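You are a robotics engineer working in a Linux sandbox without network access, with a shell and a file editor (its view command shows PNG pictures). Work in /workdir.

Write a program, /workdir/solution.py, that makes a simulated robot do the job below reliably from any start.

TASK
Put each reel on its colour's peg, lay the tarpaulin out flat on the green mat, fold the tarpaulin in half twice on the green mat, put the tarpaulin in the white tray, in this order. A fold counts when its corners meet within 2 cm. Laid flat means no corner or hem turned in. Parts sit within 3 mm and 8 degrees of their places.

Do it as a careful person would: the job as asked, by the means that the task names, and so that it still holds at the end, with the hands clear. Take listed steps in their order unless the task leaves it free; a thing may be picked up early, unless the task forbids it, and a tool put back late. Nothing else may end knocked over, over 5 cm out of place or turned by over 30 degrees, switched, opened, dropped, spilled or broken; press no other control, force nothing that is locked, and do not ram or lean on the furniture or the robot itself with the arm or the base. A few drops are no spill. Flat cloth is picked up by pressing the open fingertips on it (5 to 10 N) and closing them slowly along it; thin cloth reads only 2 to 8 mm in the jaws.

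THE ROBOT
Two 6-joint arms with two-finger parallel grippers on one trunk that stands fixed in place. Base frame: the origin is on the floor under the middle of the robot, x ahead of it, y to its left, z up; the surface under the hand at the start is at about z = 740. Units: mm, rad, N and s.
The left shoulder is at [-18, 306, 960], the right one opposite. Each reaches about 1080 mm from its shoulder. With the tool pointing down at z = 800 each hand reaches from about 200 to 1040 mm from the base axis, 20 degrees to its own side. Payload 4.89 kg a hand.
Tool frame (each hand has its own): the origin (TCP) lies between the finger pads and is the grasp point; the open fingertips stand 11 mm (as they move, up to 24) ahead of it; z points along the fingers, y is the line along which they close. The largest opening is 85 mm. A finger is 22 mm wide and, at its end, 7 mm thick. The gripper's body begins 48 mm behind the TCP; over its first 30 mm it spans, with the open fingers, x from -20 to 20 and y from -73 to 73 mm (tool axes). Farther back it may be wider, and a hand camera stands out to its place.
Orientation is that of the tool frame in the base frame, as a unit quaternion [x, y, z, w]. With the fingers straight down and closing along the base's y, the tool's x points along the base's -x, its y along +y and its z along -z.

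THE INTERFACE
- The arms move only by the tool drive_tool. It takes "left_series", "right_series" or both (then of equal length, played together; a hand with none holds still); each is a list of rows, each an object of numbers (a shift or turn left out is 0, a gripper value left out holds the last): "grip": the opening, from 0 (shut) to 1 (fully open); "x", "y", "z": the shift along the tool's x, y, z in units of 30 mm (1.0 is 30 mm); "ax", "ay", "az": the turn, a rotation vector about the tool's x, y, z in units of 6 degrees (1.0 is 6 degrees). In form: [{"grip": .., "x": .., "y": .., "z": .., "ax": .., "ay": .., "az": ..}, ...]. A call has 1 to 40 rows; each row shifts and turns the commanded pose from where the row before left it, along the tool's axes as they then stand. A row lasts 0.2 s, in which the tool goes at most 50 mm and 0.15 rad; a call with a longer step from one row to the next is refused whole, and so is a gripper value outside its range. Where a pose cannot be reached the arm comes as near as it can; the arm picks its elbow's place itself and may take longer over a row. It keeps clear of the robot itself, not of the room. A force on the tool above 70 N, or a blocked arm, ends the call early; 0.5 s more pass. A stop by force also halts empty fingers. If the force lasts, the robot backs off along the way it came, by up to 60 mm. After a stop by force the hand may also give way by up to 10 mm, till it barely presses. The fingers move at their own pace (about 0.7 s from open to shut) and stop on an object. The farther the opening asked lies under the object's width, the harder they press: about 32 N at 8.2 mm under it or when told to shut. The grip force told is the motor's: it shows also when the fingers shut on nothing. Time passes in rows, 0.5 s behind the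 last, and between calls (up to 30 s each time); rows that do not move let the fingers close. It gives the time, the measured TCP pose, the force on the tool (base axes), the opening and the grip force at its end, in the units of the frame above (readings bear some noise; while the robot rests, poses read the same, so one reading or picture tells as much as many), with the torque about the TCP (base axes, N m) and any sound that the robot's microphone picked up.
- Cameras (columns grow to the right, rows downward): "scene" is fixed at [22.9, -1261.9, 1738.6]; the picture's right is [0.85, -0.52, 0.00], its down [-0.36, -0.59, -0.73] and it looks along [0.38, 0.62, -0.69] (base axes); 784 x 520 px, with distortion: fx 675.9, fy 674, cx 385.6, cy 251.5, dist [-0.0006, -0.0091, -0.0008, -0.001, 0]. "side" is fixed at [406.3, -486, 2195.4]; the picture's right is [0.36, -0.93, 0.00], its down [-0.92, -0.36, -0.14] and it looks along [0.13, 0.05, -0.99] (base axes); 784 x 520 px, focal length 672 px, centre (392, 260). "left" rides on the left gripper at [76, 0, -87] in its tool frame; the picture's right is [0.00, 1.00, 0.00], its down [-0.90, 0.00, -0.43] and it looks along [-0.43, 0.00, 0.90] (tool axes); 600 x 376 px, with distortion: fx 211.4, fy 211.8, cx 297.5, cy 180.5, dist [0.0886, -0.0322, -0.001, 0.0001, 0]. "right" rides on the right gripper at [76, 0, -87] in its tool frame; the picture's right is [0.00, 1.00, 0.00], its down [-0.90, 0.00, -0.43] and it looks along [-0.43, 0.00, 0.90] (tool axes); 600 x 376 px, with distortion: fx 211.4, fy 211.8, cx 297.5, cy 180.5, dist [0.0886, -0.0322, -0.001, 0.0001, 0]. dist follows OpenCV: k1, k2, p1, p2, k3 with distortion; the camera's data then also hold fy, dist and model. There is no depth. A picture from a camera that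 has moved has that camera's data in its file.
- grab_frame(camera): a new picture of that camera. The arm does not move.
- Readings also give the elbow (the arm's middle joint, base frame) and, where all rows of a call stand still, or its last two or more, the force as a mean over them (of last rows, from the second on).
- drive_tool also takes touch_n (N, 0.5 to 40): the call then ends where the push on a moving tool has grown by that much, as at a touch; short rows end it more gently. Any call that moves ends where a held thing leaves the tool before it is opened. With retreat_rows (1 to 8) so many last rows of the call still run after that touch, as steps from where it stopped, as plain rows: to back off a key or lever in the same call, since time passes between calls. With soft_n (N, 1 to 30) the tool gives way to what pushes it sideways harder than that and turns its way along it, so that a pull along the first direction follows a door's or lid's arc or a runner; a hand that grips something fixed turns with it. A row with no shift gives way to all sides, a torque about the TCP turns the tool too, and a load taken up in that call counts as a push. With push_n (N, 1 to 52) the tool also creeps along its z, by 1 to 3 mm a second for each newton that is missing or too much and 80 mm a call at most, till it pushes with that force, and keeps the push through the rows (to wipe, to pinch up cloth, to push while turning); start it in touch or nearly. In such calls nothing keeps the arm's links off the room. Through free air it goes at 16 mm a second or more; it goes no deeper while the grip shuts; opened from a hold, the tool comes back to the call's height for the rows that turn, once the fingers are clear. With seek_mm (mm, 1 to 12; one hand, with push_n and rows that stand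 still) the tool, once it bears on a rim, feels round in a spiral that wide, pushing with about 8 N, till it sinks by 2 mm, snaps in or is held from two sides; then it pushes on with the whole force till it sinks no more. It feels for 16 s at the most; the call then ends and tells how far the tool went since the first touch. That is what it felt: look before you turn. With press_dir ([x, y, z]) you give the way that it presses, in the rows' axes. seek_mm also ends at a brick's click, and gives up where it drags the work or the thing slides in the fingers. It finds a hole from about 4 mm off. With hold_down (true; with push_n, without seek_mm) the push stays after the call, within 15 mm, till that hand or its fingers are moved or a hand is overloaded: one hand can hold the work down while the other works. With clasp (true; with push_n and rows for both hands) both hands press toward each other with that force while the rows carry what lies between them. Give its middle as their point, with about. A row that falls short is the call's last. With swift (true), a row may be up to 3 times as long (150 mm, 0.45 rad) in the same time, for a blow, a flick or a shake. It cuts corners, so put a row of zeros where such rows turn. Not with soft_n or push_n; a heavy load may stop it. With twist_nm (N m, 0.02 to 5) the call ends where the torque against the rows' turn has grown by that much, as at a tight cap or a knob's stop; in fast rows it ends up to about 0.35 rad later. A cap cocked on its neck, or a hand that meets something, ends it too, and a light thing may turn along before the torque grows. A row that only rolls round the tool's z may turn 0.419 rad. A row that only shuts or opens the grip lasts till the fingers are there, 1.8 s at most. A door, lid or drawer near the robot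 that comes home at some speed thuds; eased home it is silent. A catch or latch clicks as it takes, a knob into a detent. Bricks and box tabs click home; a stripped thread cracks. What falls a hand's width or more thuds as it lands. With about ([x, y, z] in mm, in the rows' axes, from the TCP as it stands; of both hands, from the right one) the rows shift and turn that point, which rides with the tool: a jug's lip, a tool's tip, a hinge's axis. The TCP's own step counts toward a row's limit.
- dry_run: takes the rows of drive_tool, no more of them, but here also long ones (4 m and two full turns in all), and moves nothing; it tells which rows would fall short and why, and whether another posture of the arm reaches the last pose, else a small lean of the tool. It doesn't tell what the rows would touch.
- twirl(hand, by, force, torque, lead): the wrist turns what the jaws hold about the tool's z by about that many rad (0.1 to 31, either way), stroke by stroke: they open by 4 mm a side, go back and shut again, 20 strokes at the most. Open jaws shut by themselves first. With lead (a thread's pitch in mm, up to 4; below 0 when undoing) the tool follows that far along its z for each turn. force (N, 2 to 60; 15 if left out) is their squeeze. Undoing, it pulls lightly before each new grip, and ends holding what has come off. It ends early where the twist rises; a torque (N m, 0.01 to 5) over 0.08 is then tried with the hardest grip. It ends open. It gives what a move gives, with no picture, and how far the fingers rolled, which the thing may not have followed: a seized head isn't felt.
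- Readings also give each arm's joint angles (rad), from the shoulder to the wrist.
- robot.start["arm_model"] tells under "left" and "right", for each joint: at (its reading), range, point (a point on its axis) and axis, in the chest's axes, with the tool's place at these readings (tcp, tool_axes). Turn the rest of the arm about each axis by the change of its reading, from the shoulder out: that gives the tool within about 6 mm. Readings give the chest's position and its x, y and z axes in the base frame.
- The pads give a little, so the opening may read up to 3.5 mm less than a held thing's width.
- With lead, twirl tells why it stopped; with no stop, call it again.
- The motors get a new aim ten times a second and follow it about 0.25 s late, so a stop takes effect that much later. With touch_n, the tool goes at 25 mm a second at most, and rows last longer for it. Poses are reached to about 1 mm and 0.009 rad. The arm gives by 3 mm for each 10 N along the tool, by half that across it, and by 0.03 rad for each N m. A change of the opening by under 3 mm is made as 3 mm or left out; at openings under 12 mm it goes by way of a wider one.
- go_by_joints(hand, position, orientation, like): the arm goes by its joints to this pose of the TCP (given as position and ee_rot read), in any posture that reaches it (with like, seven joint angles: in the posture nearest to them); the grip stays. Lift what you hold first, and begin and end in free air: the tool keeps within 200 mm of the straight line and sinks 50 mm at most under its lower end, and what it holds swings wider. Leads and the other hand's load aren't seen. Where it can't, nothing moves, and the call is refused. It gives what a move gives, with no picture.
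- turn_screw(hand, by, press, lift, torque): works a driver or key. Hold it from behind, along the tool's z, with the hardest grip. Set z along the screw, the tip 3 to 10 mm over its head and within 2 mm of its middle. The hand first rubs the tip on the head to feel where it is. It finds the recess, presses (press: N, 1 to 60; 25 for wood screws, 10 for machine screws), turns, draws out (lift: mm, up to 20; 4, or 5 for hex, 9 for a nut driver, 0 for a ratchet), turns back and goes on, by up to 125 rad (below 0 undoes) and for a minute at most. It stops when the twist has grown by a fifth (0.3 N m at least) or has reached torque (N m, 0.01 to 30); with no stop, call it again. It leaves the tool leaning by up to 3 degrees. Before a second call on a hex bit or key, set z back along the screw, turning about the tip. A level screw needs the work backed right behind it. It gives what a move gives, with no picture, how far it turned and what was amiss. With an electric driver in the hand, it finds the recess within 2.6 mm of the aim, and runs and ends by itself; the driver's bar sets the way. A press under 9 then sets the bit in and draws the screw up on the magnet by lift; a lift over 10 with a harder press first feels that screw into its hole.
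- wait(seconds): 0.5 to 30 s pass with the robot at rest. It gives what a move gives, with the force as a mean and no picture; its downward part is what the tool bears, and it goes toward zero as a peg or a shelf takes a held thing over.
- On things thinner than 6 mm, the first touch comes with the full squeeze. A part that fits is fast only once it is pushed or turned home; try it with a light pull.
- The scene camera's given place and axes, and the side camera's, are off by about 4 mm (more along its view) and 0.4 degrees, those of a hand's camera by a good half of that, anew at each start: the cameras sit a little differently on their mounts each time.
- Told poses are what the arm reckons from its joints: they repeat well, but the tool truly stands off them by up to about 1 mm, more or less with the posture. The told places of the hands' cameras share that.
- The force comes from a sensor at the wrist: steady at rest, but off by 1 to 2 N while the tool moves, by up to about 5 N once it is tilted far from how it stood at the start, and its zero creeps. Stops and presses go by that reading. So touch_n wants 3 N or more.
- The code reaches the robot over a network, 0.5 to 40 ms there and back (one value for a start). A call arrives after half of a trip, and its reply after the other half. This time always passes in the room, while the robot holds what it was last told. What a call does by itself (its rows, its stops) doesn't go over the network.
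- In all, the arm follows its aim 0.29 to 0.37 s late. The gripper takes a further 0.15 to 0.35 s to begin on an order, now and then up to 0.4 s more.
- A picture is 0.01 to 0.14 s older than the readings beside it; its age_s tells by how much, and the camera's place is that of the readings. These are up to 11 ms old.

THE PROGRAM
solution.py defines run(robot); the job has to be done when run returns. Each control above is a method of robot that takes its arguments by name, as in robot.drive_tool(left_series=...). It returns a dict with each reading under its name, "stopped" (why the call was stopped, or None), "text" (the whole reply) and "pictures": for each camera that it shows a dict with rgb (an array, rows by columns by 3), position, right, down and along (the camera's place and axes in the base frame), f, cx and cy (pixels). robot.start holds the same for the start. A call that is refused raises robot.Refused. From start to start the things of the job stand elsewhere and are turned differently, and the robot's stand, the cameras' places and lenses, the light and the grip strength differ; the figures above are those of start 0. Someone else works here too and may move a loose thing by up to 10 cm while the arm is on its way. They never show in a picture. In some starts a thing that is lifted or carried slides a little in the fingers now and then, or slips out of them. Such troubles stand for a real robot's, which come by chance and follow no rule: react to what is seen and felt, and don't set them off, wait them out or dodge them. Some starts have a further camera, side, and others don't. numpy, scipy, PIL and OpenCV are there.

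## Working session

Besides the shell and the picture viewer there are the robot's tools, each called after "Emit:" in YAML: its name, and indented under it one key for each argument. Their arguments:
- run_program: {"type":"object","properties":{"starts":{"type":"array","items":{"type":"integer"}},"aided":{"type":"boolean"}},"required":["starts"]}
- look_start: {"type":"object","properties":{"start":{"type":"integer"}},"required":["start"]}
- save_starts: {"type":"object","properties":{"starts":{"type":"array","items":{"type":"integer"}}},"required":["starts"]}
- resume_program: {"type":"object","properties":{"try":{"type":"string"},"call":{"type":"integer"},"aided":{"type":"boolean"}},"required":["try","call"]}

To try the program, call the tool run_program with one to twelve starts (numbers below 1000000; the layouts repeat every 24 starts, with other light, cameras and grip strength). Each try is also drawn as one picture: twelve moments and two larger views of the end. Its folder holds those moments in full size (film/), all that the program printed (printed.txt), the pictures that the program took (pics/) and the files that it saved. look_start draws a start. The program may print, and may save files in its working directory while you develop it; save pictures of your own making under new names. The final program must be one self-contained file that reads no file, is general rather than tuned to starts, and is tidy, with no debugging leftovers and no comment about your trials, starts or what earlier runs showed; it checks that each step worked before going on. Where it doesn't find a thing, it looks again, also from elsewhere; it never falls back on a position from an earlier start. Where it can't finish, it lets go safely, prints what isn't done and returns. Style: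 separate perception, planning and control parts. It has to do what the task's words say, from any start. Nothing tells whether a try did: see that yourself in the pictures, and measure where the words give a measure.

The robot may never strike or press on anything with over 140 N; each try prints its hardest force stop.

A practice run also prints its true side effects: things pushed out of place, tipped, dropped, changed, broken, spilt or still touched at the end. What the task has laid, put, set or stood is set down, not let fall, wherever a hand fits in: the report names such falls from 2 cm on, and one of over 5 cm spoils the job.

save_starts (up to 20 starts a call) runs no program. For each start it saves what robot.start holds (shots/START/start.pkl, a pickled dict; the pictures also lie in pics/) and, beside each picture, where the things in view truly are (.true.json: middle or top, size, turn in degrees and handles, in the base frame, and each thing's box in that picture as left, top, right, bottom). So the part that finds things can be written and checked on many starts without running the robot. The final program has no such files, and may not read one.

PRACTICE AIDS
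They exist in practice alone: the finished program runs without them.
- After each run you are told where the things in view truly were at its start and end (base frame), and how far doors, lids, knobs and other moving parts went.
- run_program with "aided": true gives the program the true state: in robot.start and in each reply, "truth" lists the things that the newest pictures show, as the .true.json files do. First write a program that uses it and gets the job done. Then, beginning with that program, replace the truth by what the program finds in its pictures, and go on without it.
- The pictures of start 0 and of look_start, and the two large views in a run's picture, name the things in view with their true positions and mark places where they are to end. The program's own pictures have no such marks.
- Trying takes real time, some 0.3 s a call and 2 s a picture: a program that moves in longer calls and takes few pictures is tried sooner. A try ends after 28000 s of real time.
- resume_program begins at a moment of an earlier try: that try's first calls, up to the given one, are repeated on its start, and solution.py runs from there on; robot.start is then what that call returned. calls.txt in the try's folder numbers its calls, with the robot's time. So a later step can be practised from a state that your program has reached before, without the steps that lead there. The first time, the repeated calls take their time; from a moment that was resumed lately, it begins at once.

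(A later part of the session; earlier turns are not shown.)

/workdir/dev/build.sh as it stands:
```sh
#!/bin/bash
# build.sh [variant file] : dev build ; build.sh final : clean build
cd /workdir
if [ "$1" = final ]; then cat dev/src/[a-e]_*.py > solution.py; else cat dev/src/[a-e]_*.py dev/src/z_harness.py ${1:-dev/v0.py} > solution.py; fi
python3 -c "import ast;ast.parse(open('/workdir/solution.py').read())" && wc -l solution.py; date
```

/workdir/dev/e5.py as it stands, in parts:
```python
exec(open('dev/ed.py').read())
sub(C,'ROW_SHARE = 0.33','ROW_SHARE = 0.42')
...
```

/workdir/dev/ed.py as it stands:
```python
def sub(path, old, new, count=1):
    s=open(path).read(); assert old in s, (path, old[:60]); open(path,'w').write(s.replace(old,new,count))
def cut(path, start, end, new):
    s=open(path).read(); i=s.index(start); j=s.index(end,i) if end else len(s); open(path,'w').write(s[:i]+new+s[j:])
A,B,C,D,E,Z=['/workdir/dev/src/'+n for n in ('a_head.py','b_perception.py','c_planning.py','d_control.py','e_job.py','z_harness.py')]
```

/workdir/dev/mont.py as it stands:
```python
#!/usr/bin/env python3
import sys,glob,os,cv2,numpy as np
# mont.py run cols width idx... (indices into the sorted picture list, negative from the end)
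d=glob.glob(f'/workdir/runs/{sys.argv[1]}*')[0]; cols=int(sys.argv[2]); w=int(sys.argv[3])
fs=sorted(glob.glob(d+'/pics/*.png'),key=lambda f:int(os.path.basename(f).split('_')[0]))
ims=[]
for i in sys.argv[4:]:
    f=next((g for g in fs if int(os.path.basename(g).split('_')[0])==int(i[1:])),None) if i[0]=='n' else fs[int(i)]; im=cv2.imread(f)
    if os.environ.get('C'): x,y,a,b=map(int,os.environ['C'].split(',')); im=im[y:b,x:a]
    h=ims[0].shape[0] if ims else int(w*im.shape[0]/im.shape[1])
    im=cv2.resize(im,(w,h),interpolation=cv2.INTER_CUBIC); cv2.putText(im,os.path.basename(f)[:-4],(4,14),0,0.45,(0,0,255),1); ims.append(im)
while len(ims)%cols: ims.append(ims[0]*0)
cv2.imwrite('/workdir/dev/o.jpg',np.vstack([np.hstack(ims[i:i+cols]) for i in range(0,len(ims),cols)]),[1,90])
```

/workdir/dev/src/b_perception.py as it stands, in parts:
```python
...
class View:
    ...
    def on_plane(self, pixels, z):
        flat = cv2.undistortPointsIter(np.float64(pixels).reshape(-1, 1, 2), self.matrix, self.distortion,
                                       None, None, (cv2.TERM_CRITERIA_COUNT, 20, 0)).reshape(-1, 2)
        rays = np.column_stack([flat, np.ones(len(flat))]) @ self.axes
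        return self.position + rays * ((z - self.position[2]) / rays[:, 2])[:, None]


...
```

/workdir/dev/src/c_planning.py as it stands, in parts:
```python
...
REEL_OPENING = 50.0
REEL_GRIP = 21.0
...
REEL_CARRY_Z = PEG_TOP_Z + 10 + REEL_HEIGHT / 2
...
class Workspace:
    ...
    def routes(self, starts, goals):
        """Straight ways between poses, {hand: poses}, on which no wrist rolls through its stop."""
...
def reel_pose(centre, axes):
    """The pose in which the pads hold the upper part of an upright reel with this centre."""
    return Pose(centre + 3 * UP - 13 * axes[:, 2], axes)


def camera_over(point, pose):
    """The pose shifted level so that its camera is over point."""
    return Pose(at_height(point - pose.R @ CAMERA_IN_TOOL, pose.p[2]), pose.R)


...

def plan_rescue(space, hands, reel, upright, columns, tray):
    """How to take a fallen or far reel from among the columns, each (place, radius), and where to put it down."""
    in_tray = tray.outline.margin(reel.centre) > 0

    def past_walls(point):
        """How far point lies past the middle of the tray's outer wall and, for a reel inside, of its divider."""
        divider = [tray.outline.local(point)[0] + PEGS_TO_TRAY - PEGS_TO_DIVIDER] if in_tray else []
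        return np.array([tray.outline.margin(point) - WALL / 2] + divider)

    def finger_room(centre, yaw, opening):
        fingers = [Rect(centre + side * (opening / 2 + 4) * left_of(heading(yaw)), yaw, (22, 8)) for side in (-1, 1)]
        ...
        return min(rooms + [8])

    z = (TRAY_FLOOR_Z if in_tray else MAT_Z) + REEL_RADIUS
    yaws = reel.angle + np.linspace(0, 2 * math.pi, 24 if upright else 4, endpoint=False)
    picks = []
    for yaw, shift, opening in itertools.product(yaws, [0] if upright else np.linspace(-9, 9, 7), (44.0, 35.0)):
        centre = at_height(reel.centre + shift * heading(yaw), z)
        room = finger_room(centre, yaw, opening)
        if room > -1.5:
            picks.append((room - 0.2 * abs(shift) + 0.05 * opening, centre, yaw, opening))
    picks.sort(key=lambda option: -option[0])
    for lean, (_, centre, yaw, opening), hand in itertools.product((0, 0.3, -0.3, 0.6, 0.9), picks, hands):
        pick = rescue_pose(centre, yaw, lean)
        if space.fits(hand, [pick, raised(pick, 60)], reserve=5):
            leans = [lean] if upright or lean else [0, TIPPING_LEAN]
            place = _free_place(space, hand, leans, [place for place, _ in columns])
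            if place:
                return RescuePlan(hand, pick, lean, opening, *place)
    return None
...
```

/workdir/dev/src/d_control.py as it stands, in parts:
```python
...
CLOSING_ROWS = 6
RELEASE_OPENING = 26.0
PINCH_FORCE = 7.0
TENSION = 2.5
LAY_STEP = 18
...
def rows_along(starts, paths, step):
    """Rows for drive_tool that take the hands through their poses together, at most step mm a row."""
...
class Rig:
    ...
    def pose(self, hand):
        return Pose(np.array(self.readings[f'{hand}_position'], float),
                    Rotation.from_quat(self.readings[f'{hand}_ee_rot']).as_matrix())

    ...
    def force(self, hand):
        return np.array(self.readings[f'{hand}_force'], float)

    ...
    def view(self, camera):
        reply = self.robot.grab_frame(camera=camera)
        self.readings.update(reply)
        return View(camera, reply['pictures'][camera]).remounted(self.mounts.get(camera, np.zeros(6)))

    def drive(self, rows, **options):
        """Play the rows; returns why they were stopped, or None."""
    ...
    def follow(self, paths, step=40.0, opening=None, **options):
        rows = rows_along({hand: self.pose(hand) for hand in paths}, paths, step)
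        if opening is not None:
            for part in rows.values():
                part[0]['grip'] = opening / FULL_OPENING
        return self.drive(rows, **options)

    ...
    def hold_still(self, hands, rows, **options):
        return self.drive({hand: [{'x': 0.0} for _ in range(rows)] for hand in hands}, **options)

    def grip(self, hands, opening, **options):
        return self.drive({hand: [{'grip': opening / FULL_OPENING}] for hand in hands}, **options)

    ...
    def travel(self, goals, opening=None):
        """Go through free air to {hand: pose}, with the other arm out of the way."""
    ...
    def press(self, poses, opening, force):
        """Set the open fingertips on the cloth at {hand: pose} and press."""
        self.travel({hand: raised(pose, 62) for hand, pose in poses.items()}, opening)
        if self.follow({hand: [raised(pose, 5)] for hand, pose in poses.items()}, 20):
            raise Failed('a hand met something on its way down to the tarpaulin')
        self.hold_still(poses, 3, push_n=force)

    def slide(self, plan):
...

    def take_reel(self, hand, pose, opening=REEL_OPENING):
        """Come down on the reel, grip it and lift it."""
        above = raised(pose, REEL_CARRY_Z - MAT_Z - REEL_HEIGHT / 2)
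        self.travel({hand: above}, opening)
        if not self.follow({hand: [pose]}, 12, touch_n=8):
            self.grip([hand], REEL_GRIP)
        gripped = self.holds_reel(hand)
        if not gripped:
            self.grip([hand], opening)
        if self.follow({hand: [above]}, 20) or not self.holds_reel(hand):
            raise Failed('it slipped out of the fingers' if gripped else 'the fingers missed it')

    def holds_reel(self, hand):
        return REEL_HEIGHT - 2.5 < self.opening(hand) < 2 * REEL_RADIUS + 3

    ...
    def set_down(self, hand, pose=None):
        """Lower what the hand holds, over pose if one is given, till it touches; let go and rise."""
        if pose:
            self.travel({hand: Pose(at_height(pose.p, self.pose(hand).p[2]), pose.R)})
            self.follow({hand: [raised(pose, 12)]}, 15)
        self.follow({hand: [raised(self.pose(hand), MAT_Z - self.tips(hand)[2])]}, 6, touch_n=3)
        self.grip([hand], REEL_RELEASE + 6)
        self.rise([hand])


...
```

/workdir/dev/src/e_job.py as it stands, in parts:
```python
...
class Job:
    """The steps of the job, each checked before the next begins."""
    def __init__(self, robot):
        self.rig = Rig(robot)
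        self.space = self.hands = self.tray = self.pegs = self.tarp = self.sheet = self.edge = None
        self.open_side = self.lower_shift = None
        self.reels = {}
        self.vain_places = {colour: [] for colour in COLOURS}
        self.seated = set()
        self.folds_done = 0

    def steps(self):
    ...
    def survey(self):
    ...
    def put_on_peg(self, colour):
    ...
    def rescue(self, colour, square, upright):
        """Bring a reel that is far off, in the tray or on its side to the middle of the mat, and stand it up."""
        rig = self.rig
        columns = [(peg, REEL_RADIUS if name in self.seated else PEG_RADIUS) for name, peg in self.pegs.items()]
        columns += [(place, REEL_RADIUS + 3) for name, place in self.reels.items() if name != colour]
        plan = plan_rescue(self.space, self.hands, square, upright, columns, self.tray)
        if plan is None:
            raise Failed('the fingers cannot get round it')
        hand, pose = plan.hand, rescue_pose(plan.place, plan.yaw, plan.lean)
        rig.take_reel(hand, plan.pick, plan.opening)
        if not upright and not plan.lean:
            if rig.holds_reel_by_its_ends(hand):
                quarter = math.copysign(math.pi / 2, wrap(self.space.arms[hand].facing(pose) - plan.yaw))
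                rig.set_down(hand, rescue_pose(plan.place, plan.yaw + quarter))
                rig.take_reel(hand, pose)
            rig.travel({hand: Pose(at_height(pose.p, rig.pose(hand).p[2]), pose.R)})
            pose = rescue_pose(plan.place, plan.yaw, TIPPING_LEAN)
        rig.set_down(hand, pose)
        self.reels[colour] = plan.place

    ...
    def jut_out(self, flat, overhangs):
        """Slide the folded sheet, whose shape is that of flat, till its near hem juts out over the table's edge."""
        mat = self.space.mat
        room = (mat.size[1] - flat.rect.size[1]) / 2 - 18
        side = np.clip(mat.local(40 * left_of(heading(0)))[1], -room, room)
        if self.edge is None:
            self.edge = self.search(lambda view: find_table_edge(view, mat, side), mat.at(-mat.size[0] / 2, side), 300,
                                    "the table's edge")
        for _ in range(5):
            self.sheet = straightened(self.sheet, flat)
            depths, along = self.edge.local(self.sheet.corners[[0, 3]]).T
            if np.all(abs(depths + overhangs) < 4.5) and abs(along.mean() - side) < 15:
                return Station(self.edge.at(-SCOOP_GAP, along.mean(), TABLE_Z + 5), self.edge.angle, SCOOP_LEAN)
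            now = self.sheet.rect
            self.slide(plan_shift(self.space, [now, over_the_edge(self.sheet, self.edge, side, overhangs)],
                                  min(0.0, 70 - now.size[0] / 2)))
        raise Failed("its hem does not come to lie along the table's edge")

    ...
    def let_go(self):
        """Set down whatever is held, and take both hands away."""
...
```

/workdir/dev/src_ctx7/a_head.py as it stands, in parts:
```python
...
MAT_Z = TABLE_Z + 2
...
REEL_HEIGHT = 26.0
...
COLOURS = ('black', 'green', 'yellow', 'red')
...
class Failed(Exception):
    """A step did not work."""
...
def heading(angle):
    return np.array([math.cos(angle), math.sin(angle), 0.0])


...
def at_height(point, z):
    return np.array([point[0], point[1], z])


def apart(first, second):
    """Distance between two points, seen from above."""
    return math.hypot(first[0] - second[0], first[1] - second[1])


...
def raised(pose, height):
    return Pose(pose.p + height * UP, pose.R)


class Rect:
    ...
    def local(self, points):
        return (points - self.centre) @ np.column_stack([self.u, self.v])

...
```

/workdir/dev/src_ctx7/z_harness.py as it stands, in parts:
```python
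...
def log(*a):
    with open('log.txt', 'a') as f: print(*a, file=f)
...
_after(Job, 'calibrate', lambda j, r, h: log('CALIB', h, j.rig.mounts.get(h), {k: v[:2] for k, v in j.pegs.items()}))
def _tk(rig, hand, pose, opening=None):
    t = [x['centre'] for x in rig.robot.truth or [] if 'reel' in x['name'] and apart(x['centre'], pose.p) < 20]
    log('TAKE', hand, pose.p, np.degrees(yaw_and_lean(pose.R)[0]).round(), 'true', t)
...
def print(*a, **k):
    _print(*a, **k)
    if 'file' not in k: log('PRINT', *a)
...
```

View /workdir/dev/o.jpg

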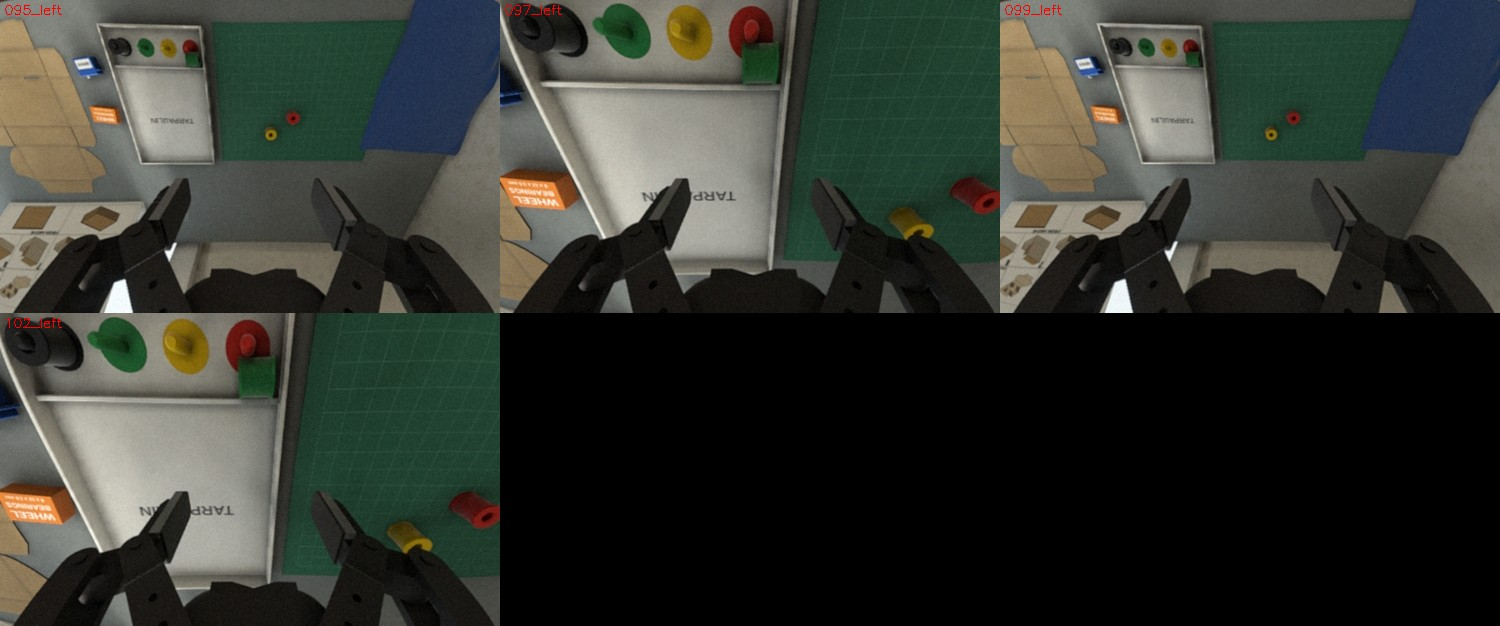

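```bash
cd /workdir; tail -52 runs/038_start243/log.txt | grep -E "push_n|PRESS" | sed 's/np.float64//g; s/array//g; s/  */ /g' | cut -c1-130; echo; for r in 252 255 245; do grep -E "^(SHEET 1|SLIDE)|push_n" runs/038_start$r/log.txt | sed -n '/SHEET 1/,$p' | sed 's/np.float64//g; s/array//g; s/  */ /g' | cut -c1-100 | grep -v " 3 rows" | head -8; done; python3 dev/mont.py 038_start243 3 500 -6 -4 -1
```

```text
 #130 t221.4 r505 3 rows {'push_n': 5.0} ('l', [559.8, 160.5, 768.9], [0.5, 0.2, 1.8], 41.6) 
PRESS 42.0 5.0 {'l': (([0.5, 0.2, 1.8]), ([18., 71., -0.]), (4.4), -2)}
 #131 t222.4 r508 2 rows {'push_n': 5.0} ('l', [545.5, 147.1, 766.5], [1.1, 0.4, 0.8], 41.6) 
 #137 t230.8 r525 3 rows {'push_n': 5.0} ('l', [557.3, 158.6, 768.0], [0.3, 0.3, 1.1], 42.4) 
PRESS 42.0 5.0 {'l': (([0.3, 0.3, 1.1]), ([38., 42., 10.]), (3.7), 2)}
 #138 t231.8 r529 2 rows {'push_n': 5.0} ('l', [545.5, 146.5, 767.2], [0.9, 0.0, 1.1], 42.4) 
 #144 t240.3 r542 3 rows {'push_n': 5.0} ('l', [554.6, 156.5, 768.3], [1.4, 0.1, 1.7], 41.9) 
PRESS 42.0 5.0 {'l': (([1.4, 0.1, 1.7]), ([ 0., 190., 0.]), (3.9), 2)}
 #145 t241.2 r545 1 rows {'push_n': 5.0} ('l', [545.1, 146.6, 767.1], [-0.1, -0.6, 0.9], 41.9) 
 #151 t249.6 r558 3 rows {'push_n': 5.0} ('l', [555.5, 156.6, 769.6], [0.9, -0.3, 1.1], 42.4) 
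PRESS 42.0 5.0 {'l': (([ 0.9, -0.3, 1.1]), ([-67., 126., 10.]), (5.3), -2)}
 #152 t250.4 r561 1 rows {'push_n': 5.0} ('l', [545.4, 146.9, 768.4], [0.7, 0.4, 1.4], 42.4) 

SHEET 1 [[702.1 137.5] -91.1 [179.3 276.6]] exp [[704.6 133.8] -91.8 [178.6 271. ]] [[563, 233], [56
SLIDE {'left': (([702.1, 137.5]), ([708.3, 195.8]))} [[708.3 195.8] 88.9 [179.3 276.6]]
 #108 t202.1 r458 37 rows {'push_n': 5.0} ('l', [709.0, 195.2, 766.5], [-0.2, 0.5, 4.9], 41.9) 
SHEET 1 [[711.2 195.6] 83.0 [180.3 276.2]] exp [[708.3 195.8] 88.9 [179.3 276.6]] [[840, 87], [857, 
SLIDE {'left': (([643.6, 203.9]), ([546., 136.]))} [[614.1 135.1] -0.7 [276.2 180.3]]
 #117 t215.4 r494 8 rows {'push_n': 5.0} ('l', [546.7, 137.4, 766.3], [1.1, 0.4, 4.9], 41.9) 
SHEET 1 [[617.5 137. ] 0.4 [272.4 176.9]] exp [[614.1 135.1] -0.7 [276.2 180.3]] [[484, 51], [756, 4
SLIDE {'left': (([693.6, 129.2]), ([693.6, 146.1]))} [[693.6 146.1] 181.8 [136.4 185.4]]
SHEET 1 [[693.2 148.5] -89.7 [180.8 274.9]] exp [[685.2 144.9] -88.9 [178.2 270. ]] [[558, 237], [55
SLIDE {'left': (([693.2, 148.5]), ([705. , 195.5]))} [[705. 195.5] 90.3 [180.8 274.9]]
 #107 t198.9 r451 37 rows {'push_n': 5.0} ('l', [705.2, 194.5, 766.2], [0.1, 0.5, 5.7], 42.1) 
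SHEET 1 [[705.3 192.5] 85.1 [180.5 273.7]] exp [[705. 195.5] 90.3 [180.8 274.9]] [[831, 94], [853, 2
SLIDE {'left': (([638.7, 198.1]), ([544.8, 145.7]))} [[611.5 148.9] 2.7 [273.7 180.5]]
 #116 t212.2 r488 8 rows {'push_n': 5.0} ('l', [544.7, 145.7, 766.1], [0.0, 1.4, 5.4], 42.4) 
SHEET 1 [[614.5 149.5] 2.9 [269.4 176.3]] exp [[611.5 148.9] 2.7 [273.7 180.5]] [[480, 53], [750, 69
SLIDE {'left': (([681.6, 150. ]), ([681.6, 150. ]))} [[681.6 150. ] 182.4 [135. 185.8]]
SHEET 1 [[644.3 177.6] -90.2 [181.5 275.8]] exp [[638.2 173.2] -89.6 [179.1 272.1]] [[508, 268], [50
SLIDE {'left': (([644.3, 177.6]), ([657.5, 244.1]))} [[657.5 244.1] 89.8 [181.5 275.8]]
 #105 t193.0 r471 39 rows {'push_n': 5.0} ('l', [658.1, 244.4, 765.9], [-0.7, 0.2, 6.3], 42.0) 
SHEET 1 [[657.5 246.8] 85.0 [180.5 274.7]] exp [[657.5 244.1] 89.8 [181.5 275.8]] [[785, 146], [804,
SLIDE {'left': (([590.5, 252.6]), ([494.8, 193.4]))} [[562. 196.7] 2.8 [274.7 180.5]]
 #114 t205.8 r510 8 rows {'push_n': 5.0} ('l', [495.4, 192.9, 765.8], [0.8, 0.5, 4.6], 42.4) 
SHEET 1 [[565.1 196. ] 2.9 [270.7 177.2]] exp [[562. 196.7] 2.8 [274.7 180.5]] [[431, 100], [702, 11
SLIDE {'left': (([633.7, 193.9]), ([633.7, 193.9]))} [[633.7 193.9] 183.5 [133.6 186.8]]
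```

View /workdir/dev/o.jpg

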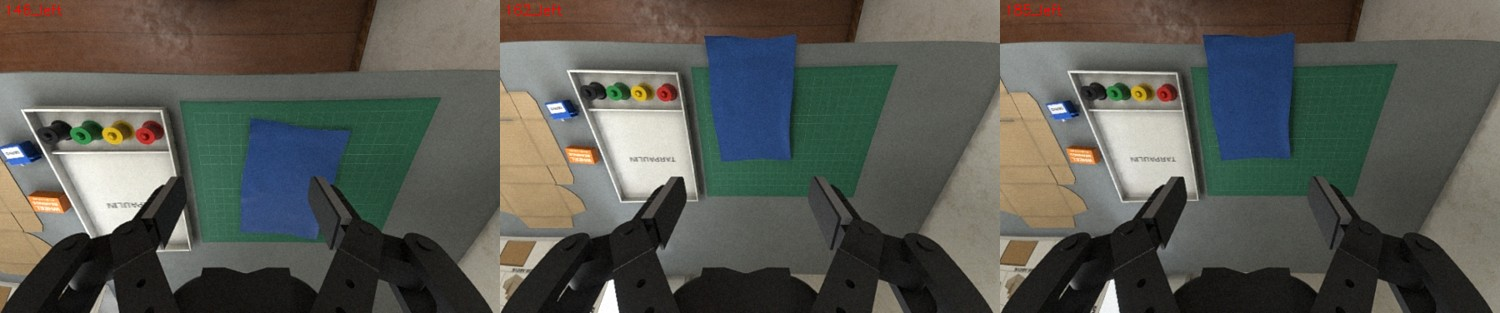

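```bash
cd /workdir; python3 - <<'E'
import glob,re,numpy as np
from numpy import array
for d in sorted(glob.glob('runs/038*')):
    o=[]
    for l in open(d+'/log.txt'):
        if l.startswith('PRESS'):
            _,op,f,rest=l.split(' ',3); r=eval(rest)
            o.append(('P' if f=='7.0' else '')+'/'.join('%.1f@%.1f'%(v[0][2],v[2]) for v in r.values()))
    print(d[-3:],*o)
E
```

```text
242
243 0.6@3.6 0.9@2.8 P6.7@1.6/6.4@1.6 1.5@4.5 1.2@3.4 1.8@4.4 1.1@3.7 1.7@3.9 1.1@5.3
245 1.1@1.5 P6.2@0.9/7.5@1.3 0.4@2.4 0.9@2.8 2.7@3.0 4.2@3.0
252 0.3@2.0 P7.2@1.7/3.9@1.4 3.4@2.2 1.3@2.4 7.0@3.3 5.6@3.4
254 0.4@1.9 P8.0@1.3/8.6@1.6 0.8@2.1 0.8@2.2 3.2@3.6 3.8@3.5
255 0.4@2.1 P6.2@1.4/5.9@1.2 3.2@2.2 2.0@2.1 0.8@4.9 2.5@3.6
256 0.8@1.6 P6.1@0.7/8.9@1.2 0.9@1.7 0.5@1.9 2.9@2.9 4.2@2.8
258 0.4@1.6 P5.0@1.2/8.0@1.3 1.1@2.1 2.3@2.0 4.1@3.3 3.8@3.5
260 3.0@1.6 P7.5@1.4/7.7@1.2 2.2@2.0 1.7@2.0 5.2@3.3 4.9@3.2
261 4.4@2.3 P7.5@2.0/5.8@1.1 2.9@2.5 4.2@2.3 4.9@3.8 4.5@3.8
262 3.5@2.0 P7.9@2.0/7.8@1.1 3.0@2.7 1.3@2.9 5.0@3.9 5.5@3.9
263 1.3@5.7 1.0@4.4 0.8@3.9 P1.7@5.1/6.1@4.8 1.7@2.2 1.0@2.0 0.9@4.5 1.0@4.7
```

```bash
cd /workdir; python3 - <<'E'
exec(open('dev/ed.py').read())
sub(D,"""        self.hold_still(poses, 3, push_n=force)
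""","""        for _ in range(5):
            self.hold_still(poses, 4, push_n=force)
            if all(-self.force(hand) @ pose.R[:, 2] > 0.6 * force for hand, pose in poses.items()):
                return
        raise Failed('the fingertips did not come to bear on the tarpaulin')
""")
cut(D,"    def take_reel(","    def holds_reel(",'''    def take_reel(self, hand, pose, opening=REEL_OPENING, spare=3.0):
        """Come down on the reel, grip it and lift it; a touch may stop the hand up to spare mm short of pose."""
        lift = REEL_CARRY_Z - MAT_Z - REEL_HEIGHT / 2
        self.travel({hand: raised(pose, lift)}, opening)
        self.follow({hand: [pose]}, 12, touch_n=8)
        short = self.pose(hand).p[2] - pose.p[2]
        if short < spare:
            self.grip([hand], REEL_GRIP)
        gripped = self.holds_reel(hand)
        if not gripped:
            self.grip([hand], opening)
        if self.follow({hand: [raised(pose, lift + short)]}, 20) or not self.holds_reel(hand):
            raise Failed('it slipped out of the fingers' if gripped else 'the fingers missed it')

''')
sub(D,"self.follow({hand: [raised(pose, 12)]}, 15)","self.follow({hand: [raised(pose, SHALLOW_GRIP + 6)]}, 15)")
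sub(D,"RELEASE_OPENING = 26.0\n","RELEASE_OPENING = 26.0\nSHALLOW_GRIP = 14.0\n")
sub(E,"rig.take_reel(hand, plan.pick, plan.opening)","self.tried.append(plan.pick)\n        rig.take_reel(hand, plan.pick, plan.opening, SHALLOW_GRIP)\n        self.tried.clear()")
sub(E,"columns, self.tray)\n        if plan is None","columns, self.tray, self.tried)\n        if plan is None")
sub(E,"""        self.seated = set()
""","""        self.seated = set()
        self.tried = []
""")
sub(C,'''def plan_rescue(space, hands, reel, upright, columns, tray):
    """How to take a fallen or far reel from among the columns, each (place, radius), and where to put it down."""
''','''def plan_rescue(space, hands, reel, upright, columns, tray, tried):
    """How to take a fallen or far reel from among the columns, each (place, radius), and where to put it down.

    The poses that were tried in vain come last.
    """
''')
sub(C,"""        if room > -1.5:
            picks.append((room - 0.2 * abs(shift) + 0.05 * opening, centre, yaw, opening))
""","""        repeats = sum(apart(pose.p, centre) < 4 and abs(pose.R[:, 1] @ heading(yaw)) < 0.2 for pose in tried)
        if room > -5:
            picks.append((room - 0.2 * abs(shift) + 0.05 * opening - 2 * repeats, centre, yaw, opening))
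""")
sub(Z,"def _tk(rig, hand, pose, opening=None):","def _tk(rig, hand, pose, opening=None, spare=None):")
E
cat dev/xlib.py; grep -n "" runs/038_start242/calls.txt | sed -n '40,46p' | cut -c1-60; ls dev/e*.py; cat dev/e9.py | head -40
```

```text
# ---- resume helpers
import re as _re, os as _os, json as _json
def _nums(s): return [float(x) for x in _re.findall(r'-?\d+\.?\d*(?:e-?\d+)?', s)]
def run(robot):
    n = int(_os.path.basename(_os.getcwd())[:3]); k = int(_os.getcwd().split('start')[1])
    P = dict(DEFAULTS); P.update(PARAMS.get(n, {})); globals()['P'] = P
    log('LAYOUT', k % 24, PARAMS.get(n, {}), _time.strftime('%H:%M:%S'))
    R = _Robot(robot)
    job = Job(R)
    start = _pk.load(open(f'/workdir/shots/{k}/start.pkl', 'rb'))
    for l in open(f'/workdir/runs/{PARENT}_start{k}/log.txt'):
        if l.startswith('CALIB') and 'None' not in l: job.rig.mounts[l.split()[1]] = np.array(_nums(l[:l.index('{')]))
        if l.startswith('SURVEY'):
            x = _nums(l); mat = Rect(x[:2], math.radians(x[2]), MAT_SIZE)
            job.space = job.rig.space = Workspace(start, mat, mat.at(0, x[5] - 100))
            job.tray = Tray(Rect(x[11:13], math.radians(x[13]), TRAY_SIZE), Rect(x[6:8], math.radians(x[8]), BAY_SIZE))
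        if l.startswith('SHEET 1') and job.sheet is None:
            x = _nums(l); c = np.array([[x[11 + 2 * i], x[12 + 2 * i], 0] for i in range(4)])
            job.sheet = Sheet(Rect(x[1:3], math.radians(x[3]), x[4:6]), c, c)
    job.hands = job.space.hands_near(job.space.mat.centre)
    job.folds_done = 1; job.open_side = -job.sheet.rect.u; job.lower_shift = 10 * job.space.mat.u; globals().update(P)
    try: experiment(job)
    except Exception: log('CRASH', _tb.format_exc()); _print('CRASH')
    log('END', _time.strftime('%H:%M:%S'), R.clock)
def snap(job, tag, cams=('scene',)):
    for c in cams: job.rig.view(c)
    _tarp(job.rig.robot, tag)
def true_corners(job):
    return np.array([at_height(c, 0) for c in job.rig.robot.thing('tarpaulin')['own_corners']], float)
40:40 71.9 s drive_tool
41:41 73.8 s drive_tool
42:42 74.7 s drive_tool
43:43 77.8 s drive_tool
44:44 77.8 s grab_frame
45:45 80.5 s drive_tool
46:46 80.5 s grab_frame
dev/e1.py
dev/e10.py
dev/e2.py
dev/e3.py
dev/e4.py
dev/e5.py
dev/e6.py
dev/e7.py
dev/e8.py
dev/e9.py
dev/ed.py
def run(robot):
    b = Bot(robot)
    L, Rr = b.left, b.right
    c = b.snap('start')
    m, d = mirror_line(c[[0, 3]], c[[1, 2]])
    e = np.cross(d, UP); yaw = math.atan2(e[1], e[0])
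    log('line', m, d)
    pl, pr = m + e*112, m - e*112
    b.move(L, [*pl[:2], 900], tool_axes(yaw))
    pinch2(b, dict(left=(pl, leaned(yaw, e*0)), right=(pr, leaned(yaw, e*0.1))), 60, high=150, n=2)
    b.snap('pinched')
    def go(pts, step=20):
        both(b, [tips(dict(left=(pl + d*s + (743 + h)*UP, leaned(yaw, e*0)), right=(pr + d*s + (743 + h)*UP, leaned(yaw, e*.1)))) for s, h in pts], step=step)
        log('grip', b.state['left_grasp_force'], b.state['right_grasp_force'])
    go([(0, 80)])
    b.snap('a')
    go([(0, 165), (70, 170)])
    b.snap('b', ('left', 'right'))
    go([(60, 155), (0, 125), (-130, 8)])
    b.snap('d')
    b.drive({k: [dict(grip=0.4)] for k in ('left', 'right')})
    go([(-150, 70)])
    both(b, [dict(left=(np.array([760, 330, 900]), tool_axes(0)), right=(np.array([560, 50, 900]), tool_axes(0)))], grip=1)
    c = b.snap('fold1', ('left', 'scene'))
    gaps(c, 'fold1')
    m, d = mirror_line(c[[2, 3]], c[[0, 1]])
    e = np.cross(UP, d); yaw = math.atan2(d[1], d[0])
    pl, pr = m - e*18, m - e*152
    def RL(a=0): return leaned(yaw - math.pi/2, -e*0.12 + d*a)
    def RR(a=0): return leaned(yaw + math.pi/2, e*0.12 + d*a)
    pinch2(b, dict(left=(pl, RL()), right=(pr, RR())), 65, z=744, high=150, n=2)
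    b.snap('pinched', ('left', 'right'))
    def go(pts):
        both(b, [tips(dict(left=(pl + d*s + (743 + h)*UP, RL()), right=(pr + d*s + (743 + h)*UP, RR()))) for s, h in pts], step=20)
        log('grip', b.state['left_grasp_force'], b.state['right_grasp_force'])
    go([(0, 60)])
    b.snap('a', ('left',))
    go([(0, 125), (80, 135)])
    b.snap('b', ('left', 'right'))
    go([(70, 120), (0, 85), (-85, 10)])
```

```bash
cd /workdir; cat dev/v0.py; cat > dev/v3.py <<'E'
def variant(k): return {}
_seat = Job.seat; _dropped = set()
def _drop(job, colour, plan):
    if colour in _dropped: return _seat(job, colour, plan)
    _dropped.add(colour); rig = job.rig; h = plan.hand
    rng = np.random.default_rng(int(abs(job.reels[colour][0]) * 1000) % 99991)
    above = reel_pose(at_height(job.pegs[colour], REEL_CARRY_Z), plan.place_axes)
    way = rig.space.routes({h: rig.pose(h)}, {h: camera_over(job.pegs[colour], above)})[h] + [above]
    rows = rows_along({h: rig.pose(h)}, {h: way}, 40)[h]
    k = int(len(rows) * rng.uniform(0.55, 1.0)) + 1
    rows = rows[:k]; rows[max(0, k - 3)]['grip'] = 0.5
    rig.drive({h: rows}); rig.view('scene')
    t = [x for x in rig.robot.truth if x['name'].startswith(colour + ' strap')]
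    log('DROP', colour, t and job.tray.outline.local(np.array(t[0]['centre'])).round(), t and t[0]['centre'][2])
    raise Failed('test drop')
Job.seat = _drop
def experiment(R):
    job = Job(R); job.survey()
    for c in COLOURS:
        try: job.put_on_peg(c); log('DROP ok')
        except Failed as f: log('DROP FAILED', f)
    job.let_go()
E
dev/build.sh dev/v3.py
```

```text
def variant(k): return {}
1907 solution.py
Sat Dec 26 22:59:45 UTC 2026
```

Emit:
run_program:
  starts: [48,49,52,56,59,61]
  aided: true

```text
start 48: the program ran to its end; ended at 327 s after 239 calls; force stops 0; side effects: none; picture: runs/039_start48/film.png
truly, at the start (base frame, mm): red strap reel middle [610.0, -623.0, 755.0], turned -151.0 degrees; yellow strap reel middle [541.0, -532.0, 755.0], turned -167.0 degrees; green strap reel middle [606.0, -323.0, 755.0], turned -153.0 degrees; black strap reel middle [485.0, -445.0, 755.0], turned 73.0 degrees; tarpaulin middle [882.0, -227.0, 741.0], its own corners [[1109.0, -261.0, 745.0], [856.0, -9.0, 743.0], [664.0, -189.0, 745.0], [917.0, -445.0, 741.0]], 100% lying open; green mat top [636.0, -438.0, 742.0], turned -135.0 degrees; white tray top [430.0, -706.0, 745.0], turned -135.0 degrees; white tray middle [403.0, -679.0, 758.0], turned -135.0 degrees; bearing packet middle [308.0, -810.0, 749.0], turned -141.0 degrees; spare servo middle [232.0, -733.0, 750.0], turned -127.0 degrees; spares box left side middle [231.0, -849.0, 741.0], turned to -0.0 degrees (shut 90.0, open 0.0)
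truly, at the end (base frame, mm): red strap reel middle [365.0, -537.0, 758.0], turned -150.0 degrees; yellow strap reel middle [330.0, -572.0, 758.0], turned 86.0 degrees; green strap reel middle [637.0, -437.0, 781.0], turned -21.0 degrees; black strap reel middle [633.0, -437.0, 755.0], turned 76.0 degrees; tarpaulin middle [882.0, -227.0, 741.0], its own corners [[1109.0, -261.0, 745.0], [856.0, -9.0, 743.0], [664.0, -189.0, 745.0], [917.0, -445.0, 741.0]], 100% lying open; green mat top [636.0, -438.0, 742.0], turned -135.0 degrees; white tray top [429.0, -705.0, 745.0], turned -135.0 degrees; white tray middle [402.0, -678.0, 758.0], turned -135.0 degrees; spare servo middle [232.0, -733.0, 750.0], turned -127.0 degrees; bearing packet middle [308.0, -810.0, 749.0], turned -141.0 degrees
truly, parts that move: spares box left side turns from 90 (shut) to 0 (open) degrees: -0 at the start, -0 to -0 on the way, -0 at the end; spares box left front ear turns from 90 (shut) to 0 (open) degrees: -0 at the start, -0 to -0 on the way, -0 at the end; spares box left back ear turns from 90 (shut) to 0 (open) degrees: 0 at the start, 0 to 0 on the way, 0 at the end; spares box inner wall turns from 90 (shut) to 0 (open) degrees: -0 at the start, -0 to -0 on the way, -0 at the end; spares box wall top turns from 90 (shut) to 0 (open) degrees: -0 at the start, -0 to -0 on the way, -0 at the end; spares box front wall turns from 90 (shut) to 0 (open) degrees: -0 at the start, -0 to -0 on the way, -0 at the end; spares box left lid wing turns from 90 (shut) to 0 (open) degrees: 0 at the start, 0 to 0 on the way, 0 at the end
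The green reel: test drop.
The green reel: it is no longer where it was seen.
The green reel: it was not found.
The green reel: it is no longer where it was seen.
The green reel: it was not found.
The green reel: it is no longer where it was seen.
The green reel: it was not found.
The yellow reel: test drop.
The red reel: test drop.

start 49: the program ran to its end; ended at 243 s after 153 calls; force stops 0; side effects: none; picture: runs/039_start49/film.png
truly, at the start (base frame, mm): red strap reel middle [747.0, 151.0, 755.0], turned 56.0 degrees; yellow strap reel middle [865.0, 43.0, 755.0], turned 118.0 degrees; green strap reel middle [790.0, 273.0, 755.0], turned -120.0 degrees; black strap reel middle [780.0, 67.0, 755.0], turned -90.0 degrees; tarpaulin middle [736.0, 522.0, 741.0], its own corners [[909.0, 647.0, 710.0], [563.0, 647.0, 757.0], [560.0, 387.0, 742.0], [919.0, 401.0, 743.0]], 98% lying open; green mat top [760.0, 190.0, 742.0], turned -90.0 degrees; white tray top [803.0, -145.0, 745.0], turned -90.0 degrees; spare servo middle [682.0, -305.0, 750.0], turned -82.0 degrees; white tray middle [765.0, -145.0, 758.0], turned -90.0 degrees; spares box left front ear middle [675.0, -387.0, 741.0], turned to -0.0 degrees (shut 90.0, open 0.0); bearing packet middle [790.0, -305.0, 749.0], turned -96.0 degrees
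truly, at the end (base frame, mm): red strap reel middle [639.0, -72.0, 758.0], turned -44.0 degrees; yellow strap reel middle [640.0, -120.0, 758.0], turned 116.0 degrees; green strap reel middle [639.0, -170.0, 758.0], turned -95.0 degrees; black strap reel middle [640.0, -219.0, 758.0], turned -104.0 degrees; tarpaulin middle [736.0, 522.0, 741.0], its own corners [[909.0, 647.0, 710.0], [563.0, 647.0, 757.0], [560.0, 387.0, 742.0], [919.0, 401.0, 743.0]], 98% lying open; green mat top [760.0, 190.0, 742.0], turned -90.0 degrees; white tray top [803.0, -145.0, 745.0], turned -90.0 degrees; spare servo middle [682.0, -305.0, 750.0], turned -82.0 degrees; spares box left front ear middle [675.0, -387.0, 741.0], turned to -0.0 degrees (shut 90.0, open 0.0); spares box inner wall middle [616.0, -500.0, 741.0], turned to -0.0 degrees (shut 90.0, open 0.0); spares box wall top middle [645.0, -500.0, 741.0], turned to -0.0 degrees (shut 90.0, open 0.0); spares box front wall middle [675.0, -500.0, 741.0], turned to -0.0 degrees (shut 90.0, open 0.0); spares box left side middle [764.0, -387.0, 741.0], turned to -0.0 degrees (shut 90.0, open 0.0); bearing packet middle [790.0, -305.0, 749.0], turned -96.0 degrees; spares box middle [764.0, -500.0, 741.0], turned -90.0 degrees
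truly, parts that move: spares box left front ear turns from 90 (shut) to 0 (open) degrees: -0 at the start, -0 to -0 on the way, -0 at the end; spares box left side turns from 90 (shut) to 0 (open) degrees: -0 at the start, -0 to -0 on the way, -0 at the end; spares box inner wall turns from 90 (shut) to 0 (open) degrees: -0 at the start, -0 to -0 on the way, -0 at the end; spares box wall top turns from 90 (shut) to 0 (open) degrees: -0 at the start, -0 to -0 on the way, -0 at the end; spares box front wall turns from 90 (shut) to 0 (open) degrees: -0 at the start, -0 to -0 on the way, -0 at the end; spares box left back ear turns from 90 (shut) to 0 (open) degrees: 0 at the start, 0 to 0 on the way, 0 at the end; spares box left lid wing turns from 90 (shut) to 0 (open) degrees: 0 at the start, 0 to 0 on the way, 0 at the end
The black reel: test drop.
The green reel: test drop.
The yellow reel: test drop.
The red reel: test drop.
The red reel: it slipped out of the fingers.

start 52: the program ran to its end; ended at 274 s after 166 calls; force stops 0; side effects: none; picture: runs/039_start52/film.png
truly, at the start (base frame, mm): red strap reel middle [800.0, 205.0, 755.0], turned 14.0 degrees; yellow strap reel middle [726.0, 212.0, 755.0], turned -153.0 degrees; green strap reel middle [841.0, 105.0, 755.0], turned 78.0 degrees; black strap reel middle [631.0, 281.0, 755.0], turned 128.0 degrees; tarpaulin middle [714.0, 602.0, 741.0], its own corners [[901.0, 741.0, 738.0], [541.0, 741.0, 739.0], [532.0, 471.0, 744.0], [893.0, 472.0, 743.0]], 100% lying open; green mat top [710.0, 290.0, 742.0], turned -90.0 degrees; white tray top [753.0, -45.0, 745.0], turned -90.0 degrees; white tray middle [715.0, -45.0, 758.0], turned -90.0 degrees; spare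 servo middle [632.0, -205.0, 750.0], turned -82.0 degrees; bearing packet middle [740.0, -205.0, 749.0], turned -96.0 degrees; spares box left front ear middle [625.0, -287.0, 741.0], turned to -0.0 degrees (shut 90.0, open 0.0); spares box left side middle [714.0, -287.0, 741.0], turned to -0.0 degrees (shut 90.0, open 0.0)
truly, at the end (base frame, mm): red strap reel middle [590.0, 29.0, 758.0], turned -118.0 degrees; yellow strap reel middle [590.0, -21.0, 758.0], turned -171.0 degrees; green strap reel middle [590.0, -70.0, 758.0], turned 71.0 degrees; black strap reel middle [590.0, -118.0, 758.0], turned 12.0 degrees; tarpaulin middle [714.0, 602.0, 741.0], its own corners [[901.0, 741.0, 738.0], [541.0, 741.0, 739.0], [532.0, 471.0, 744.0], [893.0, 472.0, 743.0]], 100% lying open; green mat top [710.0, 290.0, 742.0], turned -90.0 degrees; white tray top [753.0, -45.0, 745.0], turned -90.0 degrees; spare servo middle [632.0, -205.0, 750.0], turned -82.0 degrees; spares box left front ear middle [625.0, -287.0, 741.0], turned to -0.0 degrees (shut 90.0, open 0.0); spares box inner wall middle [566.0, -400.0, 741.0], turned to -0.0 degrees (shut 90.0, open 0.0); spares box wall top middle [595.0, -400.0, 741.0], turned to -0.0 degrees (shut 90.0, open 0.0); spares box front wall middle [625.0, -400.0, 741.0], turned to -0.0 degrees (shut 90.0, open 0.0); spares box left side middle [714.0, -287.0, 741.0], turned to -0.0 degrees (shut 90.0, open 0.0); bearing packet middle [740.0, -205.0, 749.0], turned -96.0 degrees
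truly, parts that move: spares box left front ear turns from 90 (shut) to 0 (open) degrees: -0 at the start, -0 to -0 on the way, -0 at the end; spares box left side turns from 90 (shut) to 0 (open) degrees: -0 at the start, -0 to -0 on the way, -0 at the end; spares box inner wall turns from 90 (shut) to 0 (open) degrees: -0 at the start, -0 to -0 on the way, -0 at the end; spares box wall top turns from 90 (shut) to 0 (open) degrees: -0 at the start, -0 to -0 on the way, -0 at the end; spares box front wall turns from 90 (shut) to 0 (open) degrees: -0 at the start, -0 to -0 on the way, -0 at the end; spares box left back ear turns from 90 (shut) to 0 (open) degrees: 0 at the start, 0 to 0 on the way, 0 at the end; spares box left lid wing turns from 90 (shut) to 0 (open) degrees: 0 at the start, 0 to 0 on the way, 0 at the end
The black reel: test drop.
The green reel: test drop.
The yellow reel: test drop.
The red reel: test drop.

start 56: the program ran to its end; ended at 487 s after 301 calls; force stops 0; side effects: none; picture: runs/039_start56/film.png
truly, at the start (base frame, mm): red strap reel middle [565.0, 49.0, 755.0], turned -35.0 degrees; yellow strap reel middle [624.0, 29.0, 755.0], turned 26.0 degrees; green strap reel middle [508.0, 63.0, 755.0], turned -41.0 degrees; black strap reel middle [523.0, 128.0, 755.0], turned -4.0 degrees; tarpaulin middle [512.0, 473.0, 741.0], its own corners [[688.0, 595.0, 727.0], [359.0, 597.0, 713.0], [326.0, 350.0, 738.0], [687.0, 341.0, 744.0]], 98% lying open; green mat top [560.0, 140.0, 742.0], turned -90.0 degrees; white tray top [603.0, -195.0, 745.0], turned -90.0 degrees; white tray middle [565.0, -195.0, 758.0], turned -90.0 degrees; bearing packet middle [590.0, -355.0, 749.0], turned -96.0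 degrees; spare servo middle [482.0, -355.0, 750.0], turned -82.0 degrees
truly, at the end (base frame, mm): 
truly, parts that move: spares box left front ear turns from 90 (shut) to 0 (open) degrees: -0 at the start, -0 to -0 on the way, -0 at the end; spares box left side turns from 90 (shut) to 0 (open) degrees: -0 at the start, -0 to -0 on the way, -0 at the end; spares box inner wall turns from 90 (shut) to 0 (open) degrees: -0 at the start, -0 to -0 on the way, -0 at the end; spares box wall top turns from 90 (shut) to 0 (open) degrees: -0 at the start, -0 to -0 on the way, -0 at the end; spares box front wall turns from 90 (shut) to 0 (open) degrees: -0 at the start, -0 to -0 on the way, -0 at the end; spares box left back ear turns from 90 (shut) to 0 (open) degrees: 0 at the start, 0 to 0 on the way, 0 at the end; spares box left lid wing turns from 90 (shut) to 0 (open) degrees: 0 at the start, 0 to 0 on the way, 0 at the end; spares box right front ear turns from 90 (shut) to 0 (open) degrees: -0 at the start, -0 to -0 on the way, -0 at the end
The black reel: test drop.
The black reel: the fingers missed it.
The black reel: the fingers missed it.
The black reel: the fingers missed it.
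The black reel: the fingers missed it.
The black reel: the fingers missed it.
The black reel: the fingers missed it.
The black reel: the fingers missed it.
The green reel: test drop.
The yellow reel: test drop.
The yellow reel: it did not go down over the peg.
The yellow reel: it did not go down over the peg.
The yellow reel: it did not go down over the peg.
The yellow reel: it did not go down over the peg.
The yellow reel: it did not go down over the peg.
The yellow reel: it did not go down over the peg.
The red reel: test drop.

start 59: the program ran to its end; ended at 289 s after 192 calls; force stops 0; side effects: tp reel3 on the floor; picture: runs/039_start59/film.png
truly, at the start (base frame, mm): red strap reel middle [861.0, 227.0, 755.0], turned 114.0 degrees; yellow strap reel middle [831.0, 55.0, 755.0], turned -160.0 degrees; green strap reel middle [770.0, 235.0, 755.0], turned -39.0 degrees; black strap reel middle [821.0, 147.0, 755.0], turned 113.0 degrees; tarpaulin middle [860.0, 553.0, 741.0], its own corners [[1050.0, 689.0, 740.0], [690.0, 696.0, 736.0], [675.0, 426.0, 744.0], [1036.0, 419.0, 741.0]], 100% lying open; green mat top [810.0, 240.0, 742.0], turned -90.0 degrees; white tray top [853.0, -95.0, 745.0], turned -90.0 degrees; white tray middle [815.0, -95.0, 758.0], turned -90.0 degrees; spare servo middle [732.0, -255.0, 750.0], turned -82.0 degrees; bearing packet middle [840.0, -255.0, 749.0], turned -96.0 degrees; spares box left front ear middle [725.0, -337.0, 741.0], turned to -0.0 degrees (shut 90.0, open 0.0); spares box left side middle [814.0, -337.0, 741.0], turned to -0.0 degrees (shut 90.0, open 0.0)
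truly, at the end (base frame, mm): red strap reel middle [690.0, -22.0, 758.0], turned 111.0 degrees; yellow strap reel middle [690.0, -70.0, 758.0], turned 154.0 degrees; green strap reel middle [691.0, -120.0, 758.0], turned -46.0 degrees; black strap reel middle [-298.0, -78.0, 15.0], turned 5.0 degrees; tarpaulin middle [860.0, 553.0, 741.0], its own corners [[1050.0, 689.0, 740.0], [690.0, 696.0, 736.0], [675.0, 426.0, 744.0], [1036.0, 419.0, 741.0]], 100% lying open; green mat top [810.0, 240.0, 742.0], turned -90.0 degrees; white tray top [853.0, -95.0, 745.0], turned -90.0 degrees; spare servo middle [732.0, -255.0, 750.0], turned -82.0 degrees; spares box left front ear middle [725.0, -337.0, 741.0], turned to -0.0 degrees (shut 90.0, open 0.0)
truly, parts that move: spares box left front ear turns from 90 (shut) to 0 (open) degrees: -0 at the start, -0 to -0 on the way, -0 at the end; spares box left side turns from 90 (shut) to 0 (open) degrees: -0 at the start, -0 to -0 on the way, -0 at the end; spares box inner wall turns from 90 (shut) to 0 (open) degrees: -0 at the start, -0 to -0 on the way, -0 at the end; spares box wall top turns from 90 (shut) to 0 (open) degrees: -0 at the start, -0 to -0 on the way, -0 at the end; spares box front wall turns from 90 (shut) to 0 (open) degrees: -0 at the start, -0 to -0 on the way, -0 at the end; spares box left back ear turns from 90 (shut) to 0 (open) degrees: 0 at the start, 0 to 0 on the way, 0 at the end; spares box left lid wing turns from 90 (shut) to 0 (open) degrees: 0 at the start, 0 to 0 on the way, 0 at the end
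The black reel: test drop.
The black reel: stopped in row 13 (left hand): the held thing left the tool; the commanded pose is now the measured one.
The black reel: it was not found.
The black reel: it is no longer where it was seen.
The black reel: it was not found.
The black reel: it was not found.
The black reel: it is no longer where it was seen.
The black reel: it is no longer where it was seen.
The green reel: test drop.
The yellow reel: test drop.
The red reel: test drop.

start 61: the program ran to its end; ended at 255 s after 163 calls; force stops 0; side effects: none; picture: runs/039_start61/film.png
truly, at the start (base frame, mm): red strap reel middle [660.0, 205.0, 755.0], turned 90.0 degrees; yellow strap reel middle [652.0, 109.0, 755.0], turned -106.0 degrees; green strap reel middle [771.0, 179.0, 755.0], turned -19.0 degrees; black strap reel middle [606.0, 184.0, 755.0], turned 129.0 degrees; tarpaulin middle [683.0, 506.0, 741.0], its own corners [[875.0, 639.0, 739.0], [516.0, 649.0, 744.0], [497.0, 382.0, 744.0], [857.0, 369.0, 741.0]], 100% lying open; green mat top [660.0, 190.0, 742.0], turned -90.0 degrees; white tray top [703.0, -145.0, 745.0], turned -90.0 degrees; white tray middle [665.0, -145.0, 758.0], turned -90.0 degrees; spare servo middle [582.0, -305.0, 750.0], turned -82.0 degrees; bearing packet middle [690.0, -305.0, 749.0], turned -96.0 degrees; spares box left front ear middle [575.0, -387.0, 741.0], turned to -0.0 degrees (shut 90.0, open 0.0); spares box left side middle [664.0, -387.0, 741.0], turned to -0.0 degrees (shut 90.0, open 0.0)
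truly, at the end (base frame, mm): red strap reel middle [539.0, -72.0, 758.0], turned 83.0 degrees; yellow strap reel middle [539.0, -120.0, 758.0], turned -101.0 degrees; green strap reel middle [539.0, -169.0, 758.0], turned -75.0 degrees; black strap reel middle [541.0, -219.0, 758.0], turned 164.0 degrees; tarpaulin middle [683.0, 506.0, 741.0], its own corners [[875.0, 639.0, 739.0], [516.0, 649.0, 744.0], [497.0, 382.0, 744.0], [857.0, 369.0, 741.0]], 100% lying open; green mat top [660.0, 190.0, 742.0], turned -90.0 degrees; white tray top [703.0, -145.0, 745.0], turned -90.0 degrees; spares box inner wall middle [516.0, -500.0, 741.0], turned to -0.0 degrees (shut 90.0, open 0.0); spares box wall top middle [545.0, -500.0, 741.0], turned to -0.0 degrees (shut 90.0, open 0.0); spares box left front ear middle [575.0, -387.0, 741.0], turned to -0.0 degrees (shut 90.0, open 0.0); spares box front wall middle [575.0, -500.0, 741.0], turned to -0.0 degrees (shut 90.0, open 0.0); spare servo middle [582.0, -305.0, 750.0], turned -82.0 degrees; spares box right front ear middle [575.0, -613.0, 741.0], turned to -0.0 degrees (shut 90.0, open 0.0); spares box left side middle [664.0, -387.0, 741.0], turned to -0.0 degrees (shut 90.0, open 0.0); spares box middle [664.0, -500.0, 741.0], turned -90.0 degrees; bearing packet middle [690.0, -305.0, 749.0], turned -96.0 degrees
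truly, parts that move: spares box left front ear turns from 90 (shut) to 0 (open) degrees: -0 at the start, -0 to -0 on the way, -0 at the end; spares box left side turns from 90 (shut) to 0 (open) degrees: -0 at the start, -0 to -0 on the way, -0 at the end; spares box inner wall turns from 90 (shut) to 0 (open) degrees: -0 at the start, -0 to -0 on the way, -0 at the end; spares box wall top turns from 90 (shut) to 0 (open) degrees: -0 at the start, -0 to -0 on the way, -0 at the end; spares box front wall turns from 90 (shut) to 0 (open) degrees: -0 at the start, -0 to -0 on the way, -0 at the end; spares box left back ear turns from 90 (shut) to 0 (open) degrees: 0 at the start, 0 to 0 on the way, 0 at the end; spares box left lid wing turns from 90 (shut) to 0 (open) degrees: 0 at the start, 0 to 0 on the way, 0 at the end; spares box right front ear turns from 90 (shut) to 0 (open) degrees: -0 at the start, -0 to -0 on the way, -0 at the end
The black reel: test drop.
The black reel: the fingers missed it.
The green reel: test drop.
The yellow reel: test drop.
The red reel: test drop.
The red reel: the fingers missed it.
```

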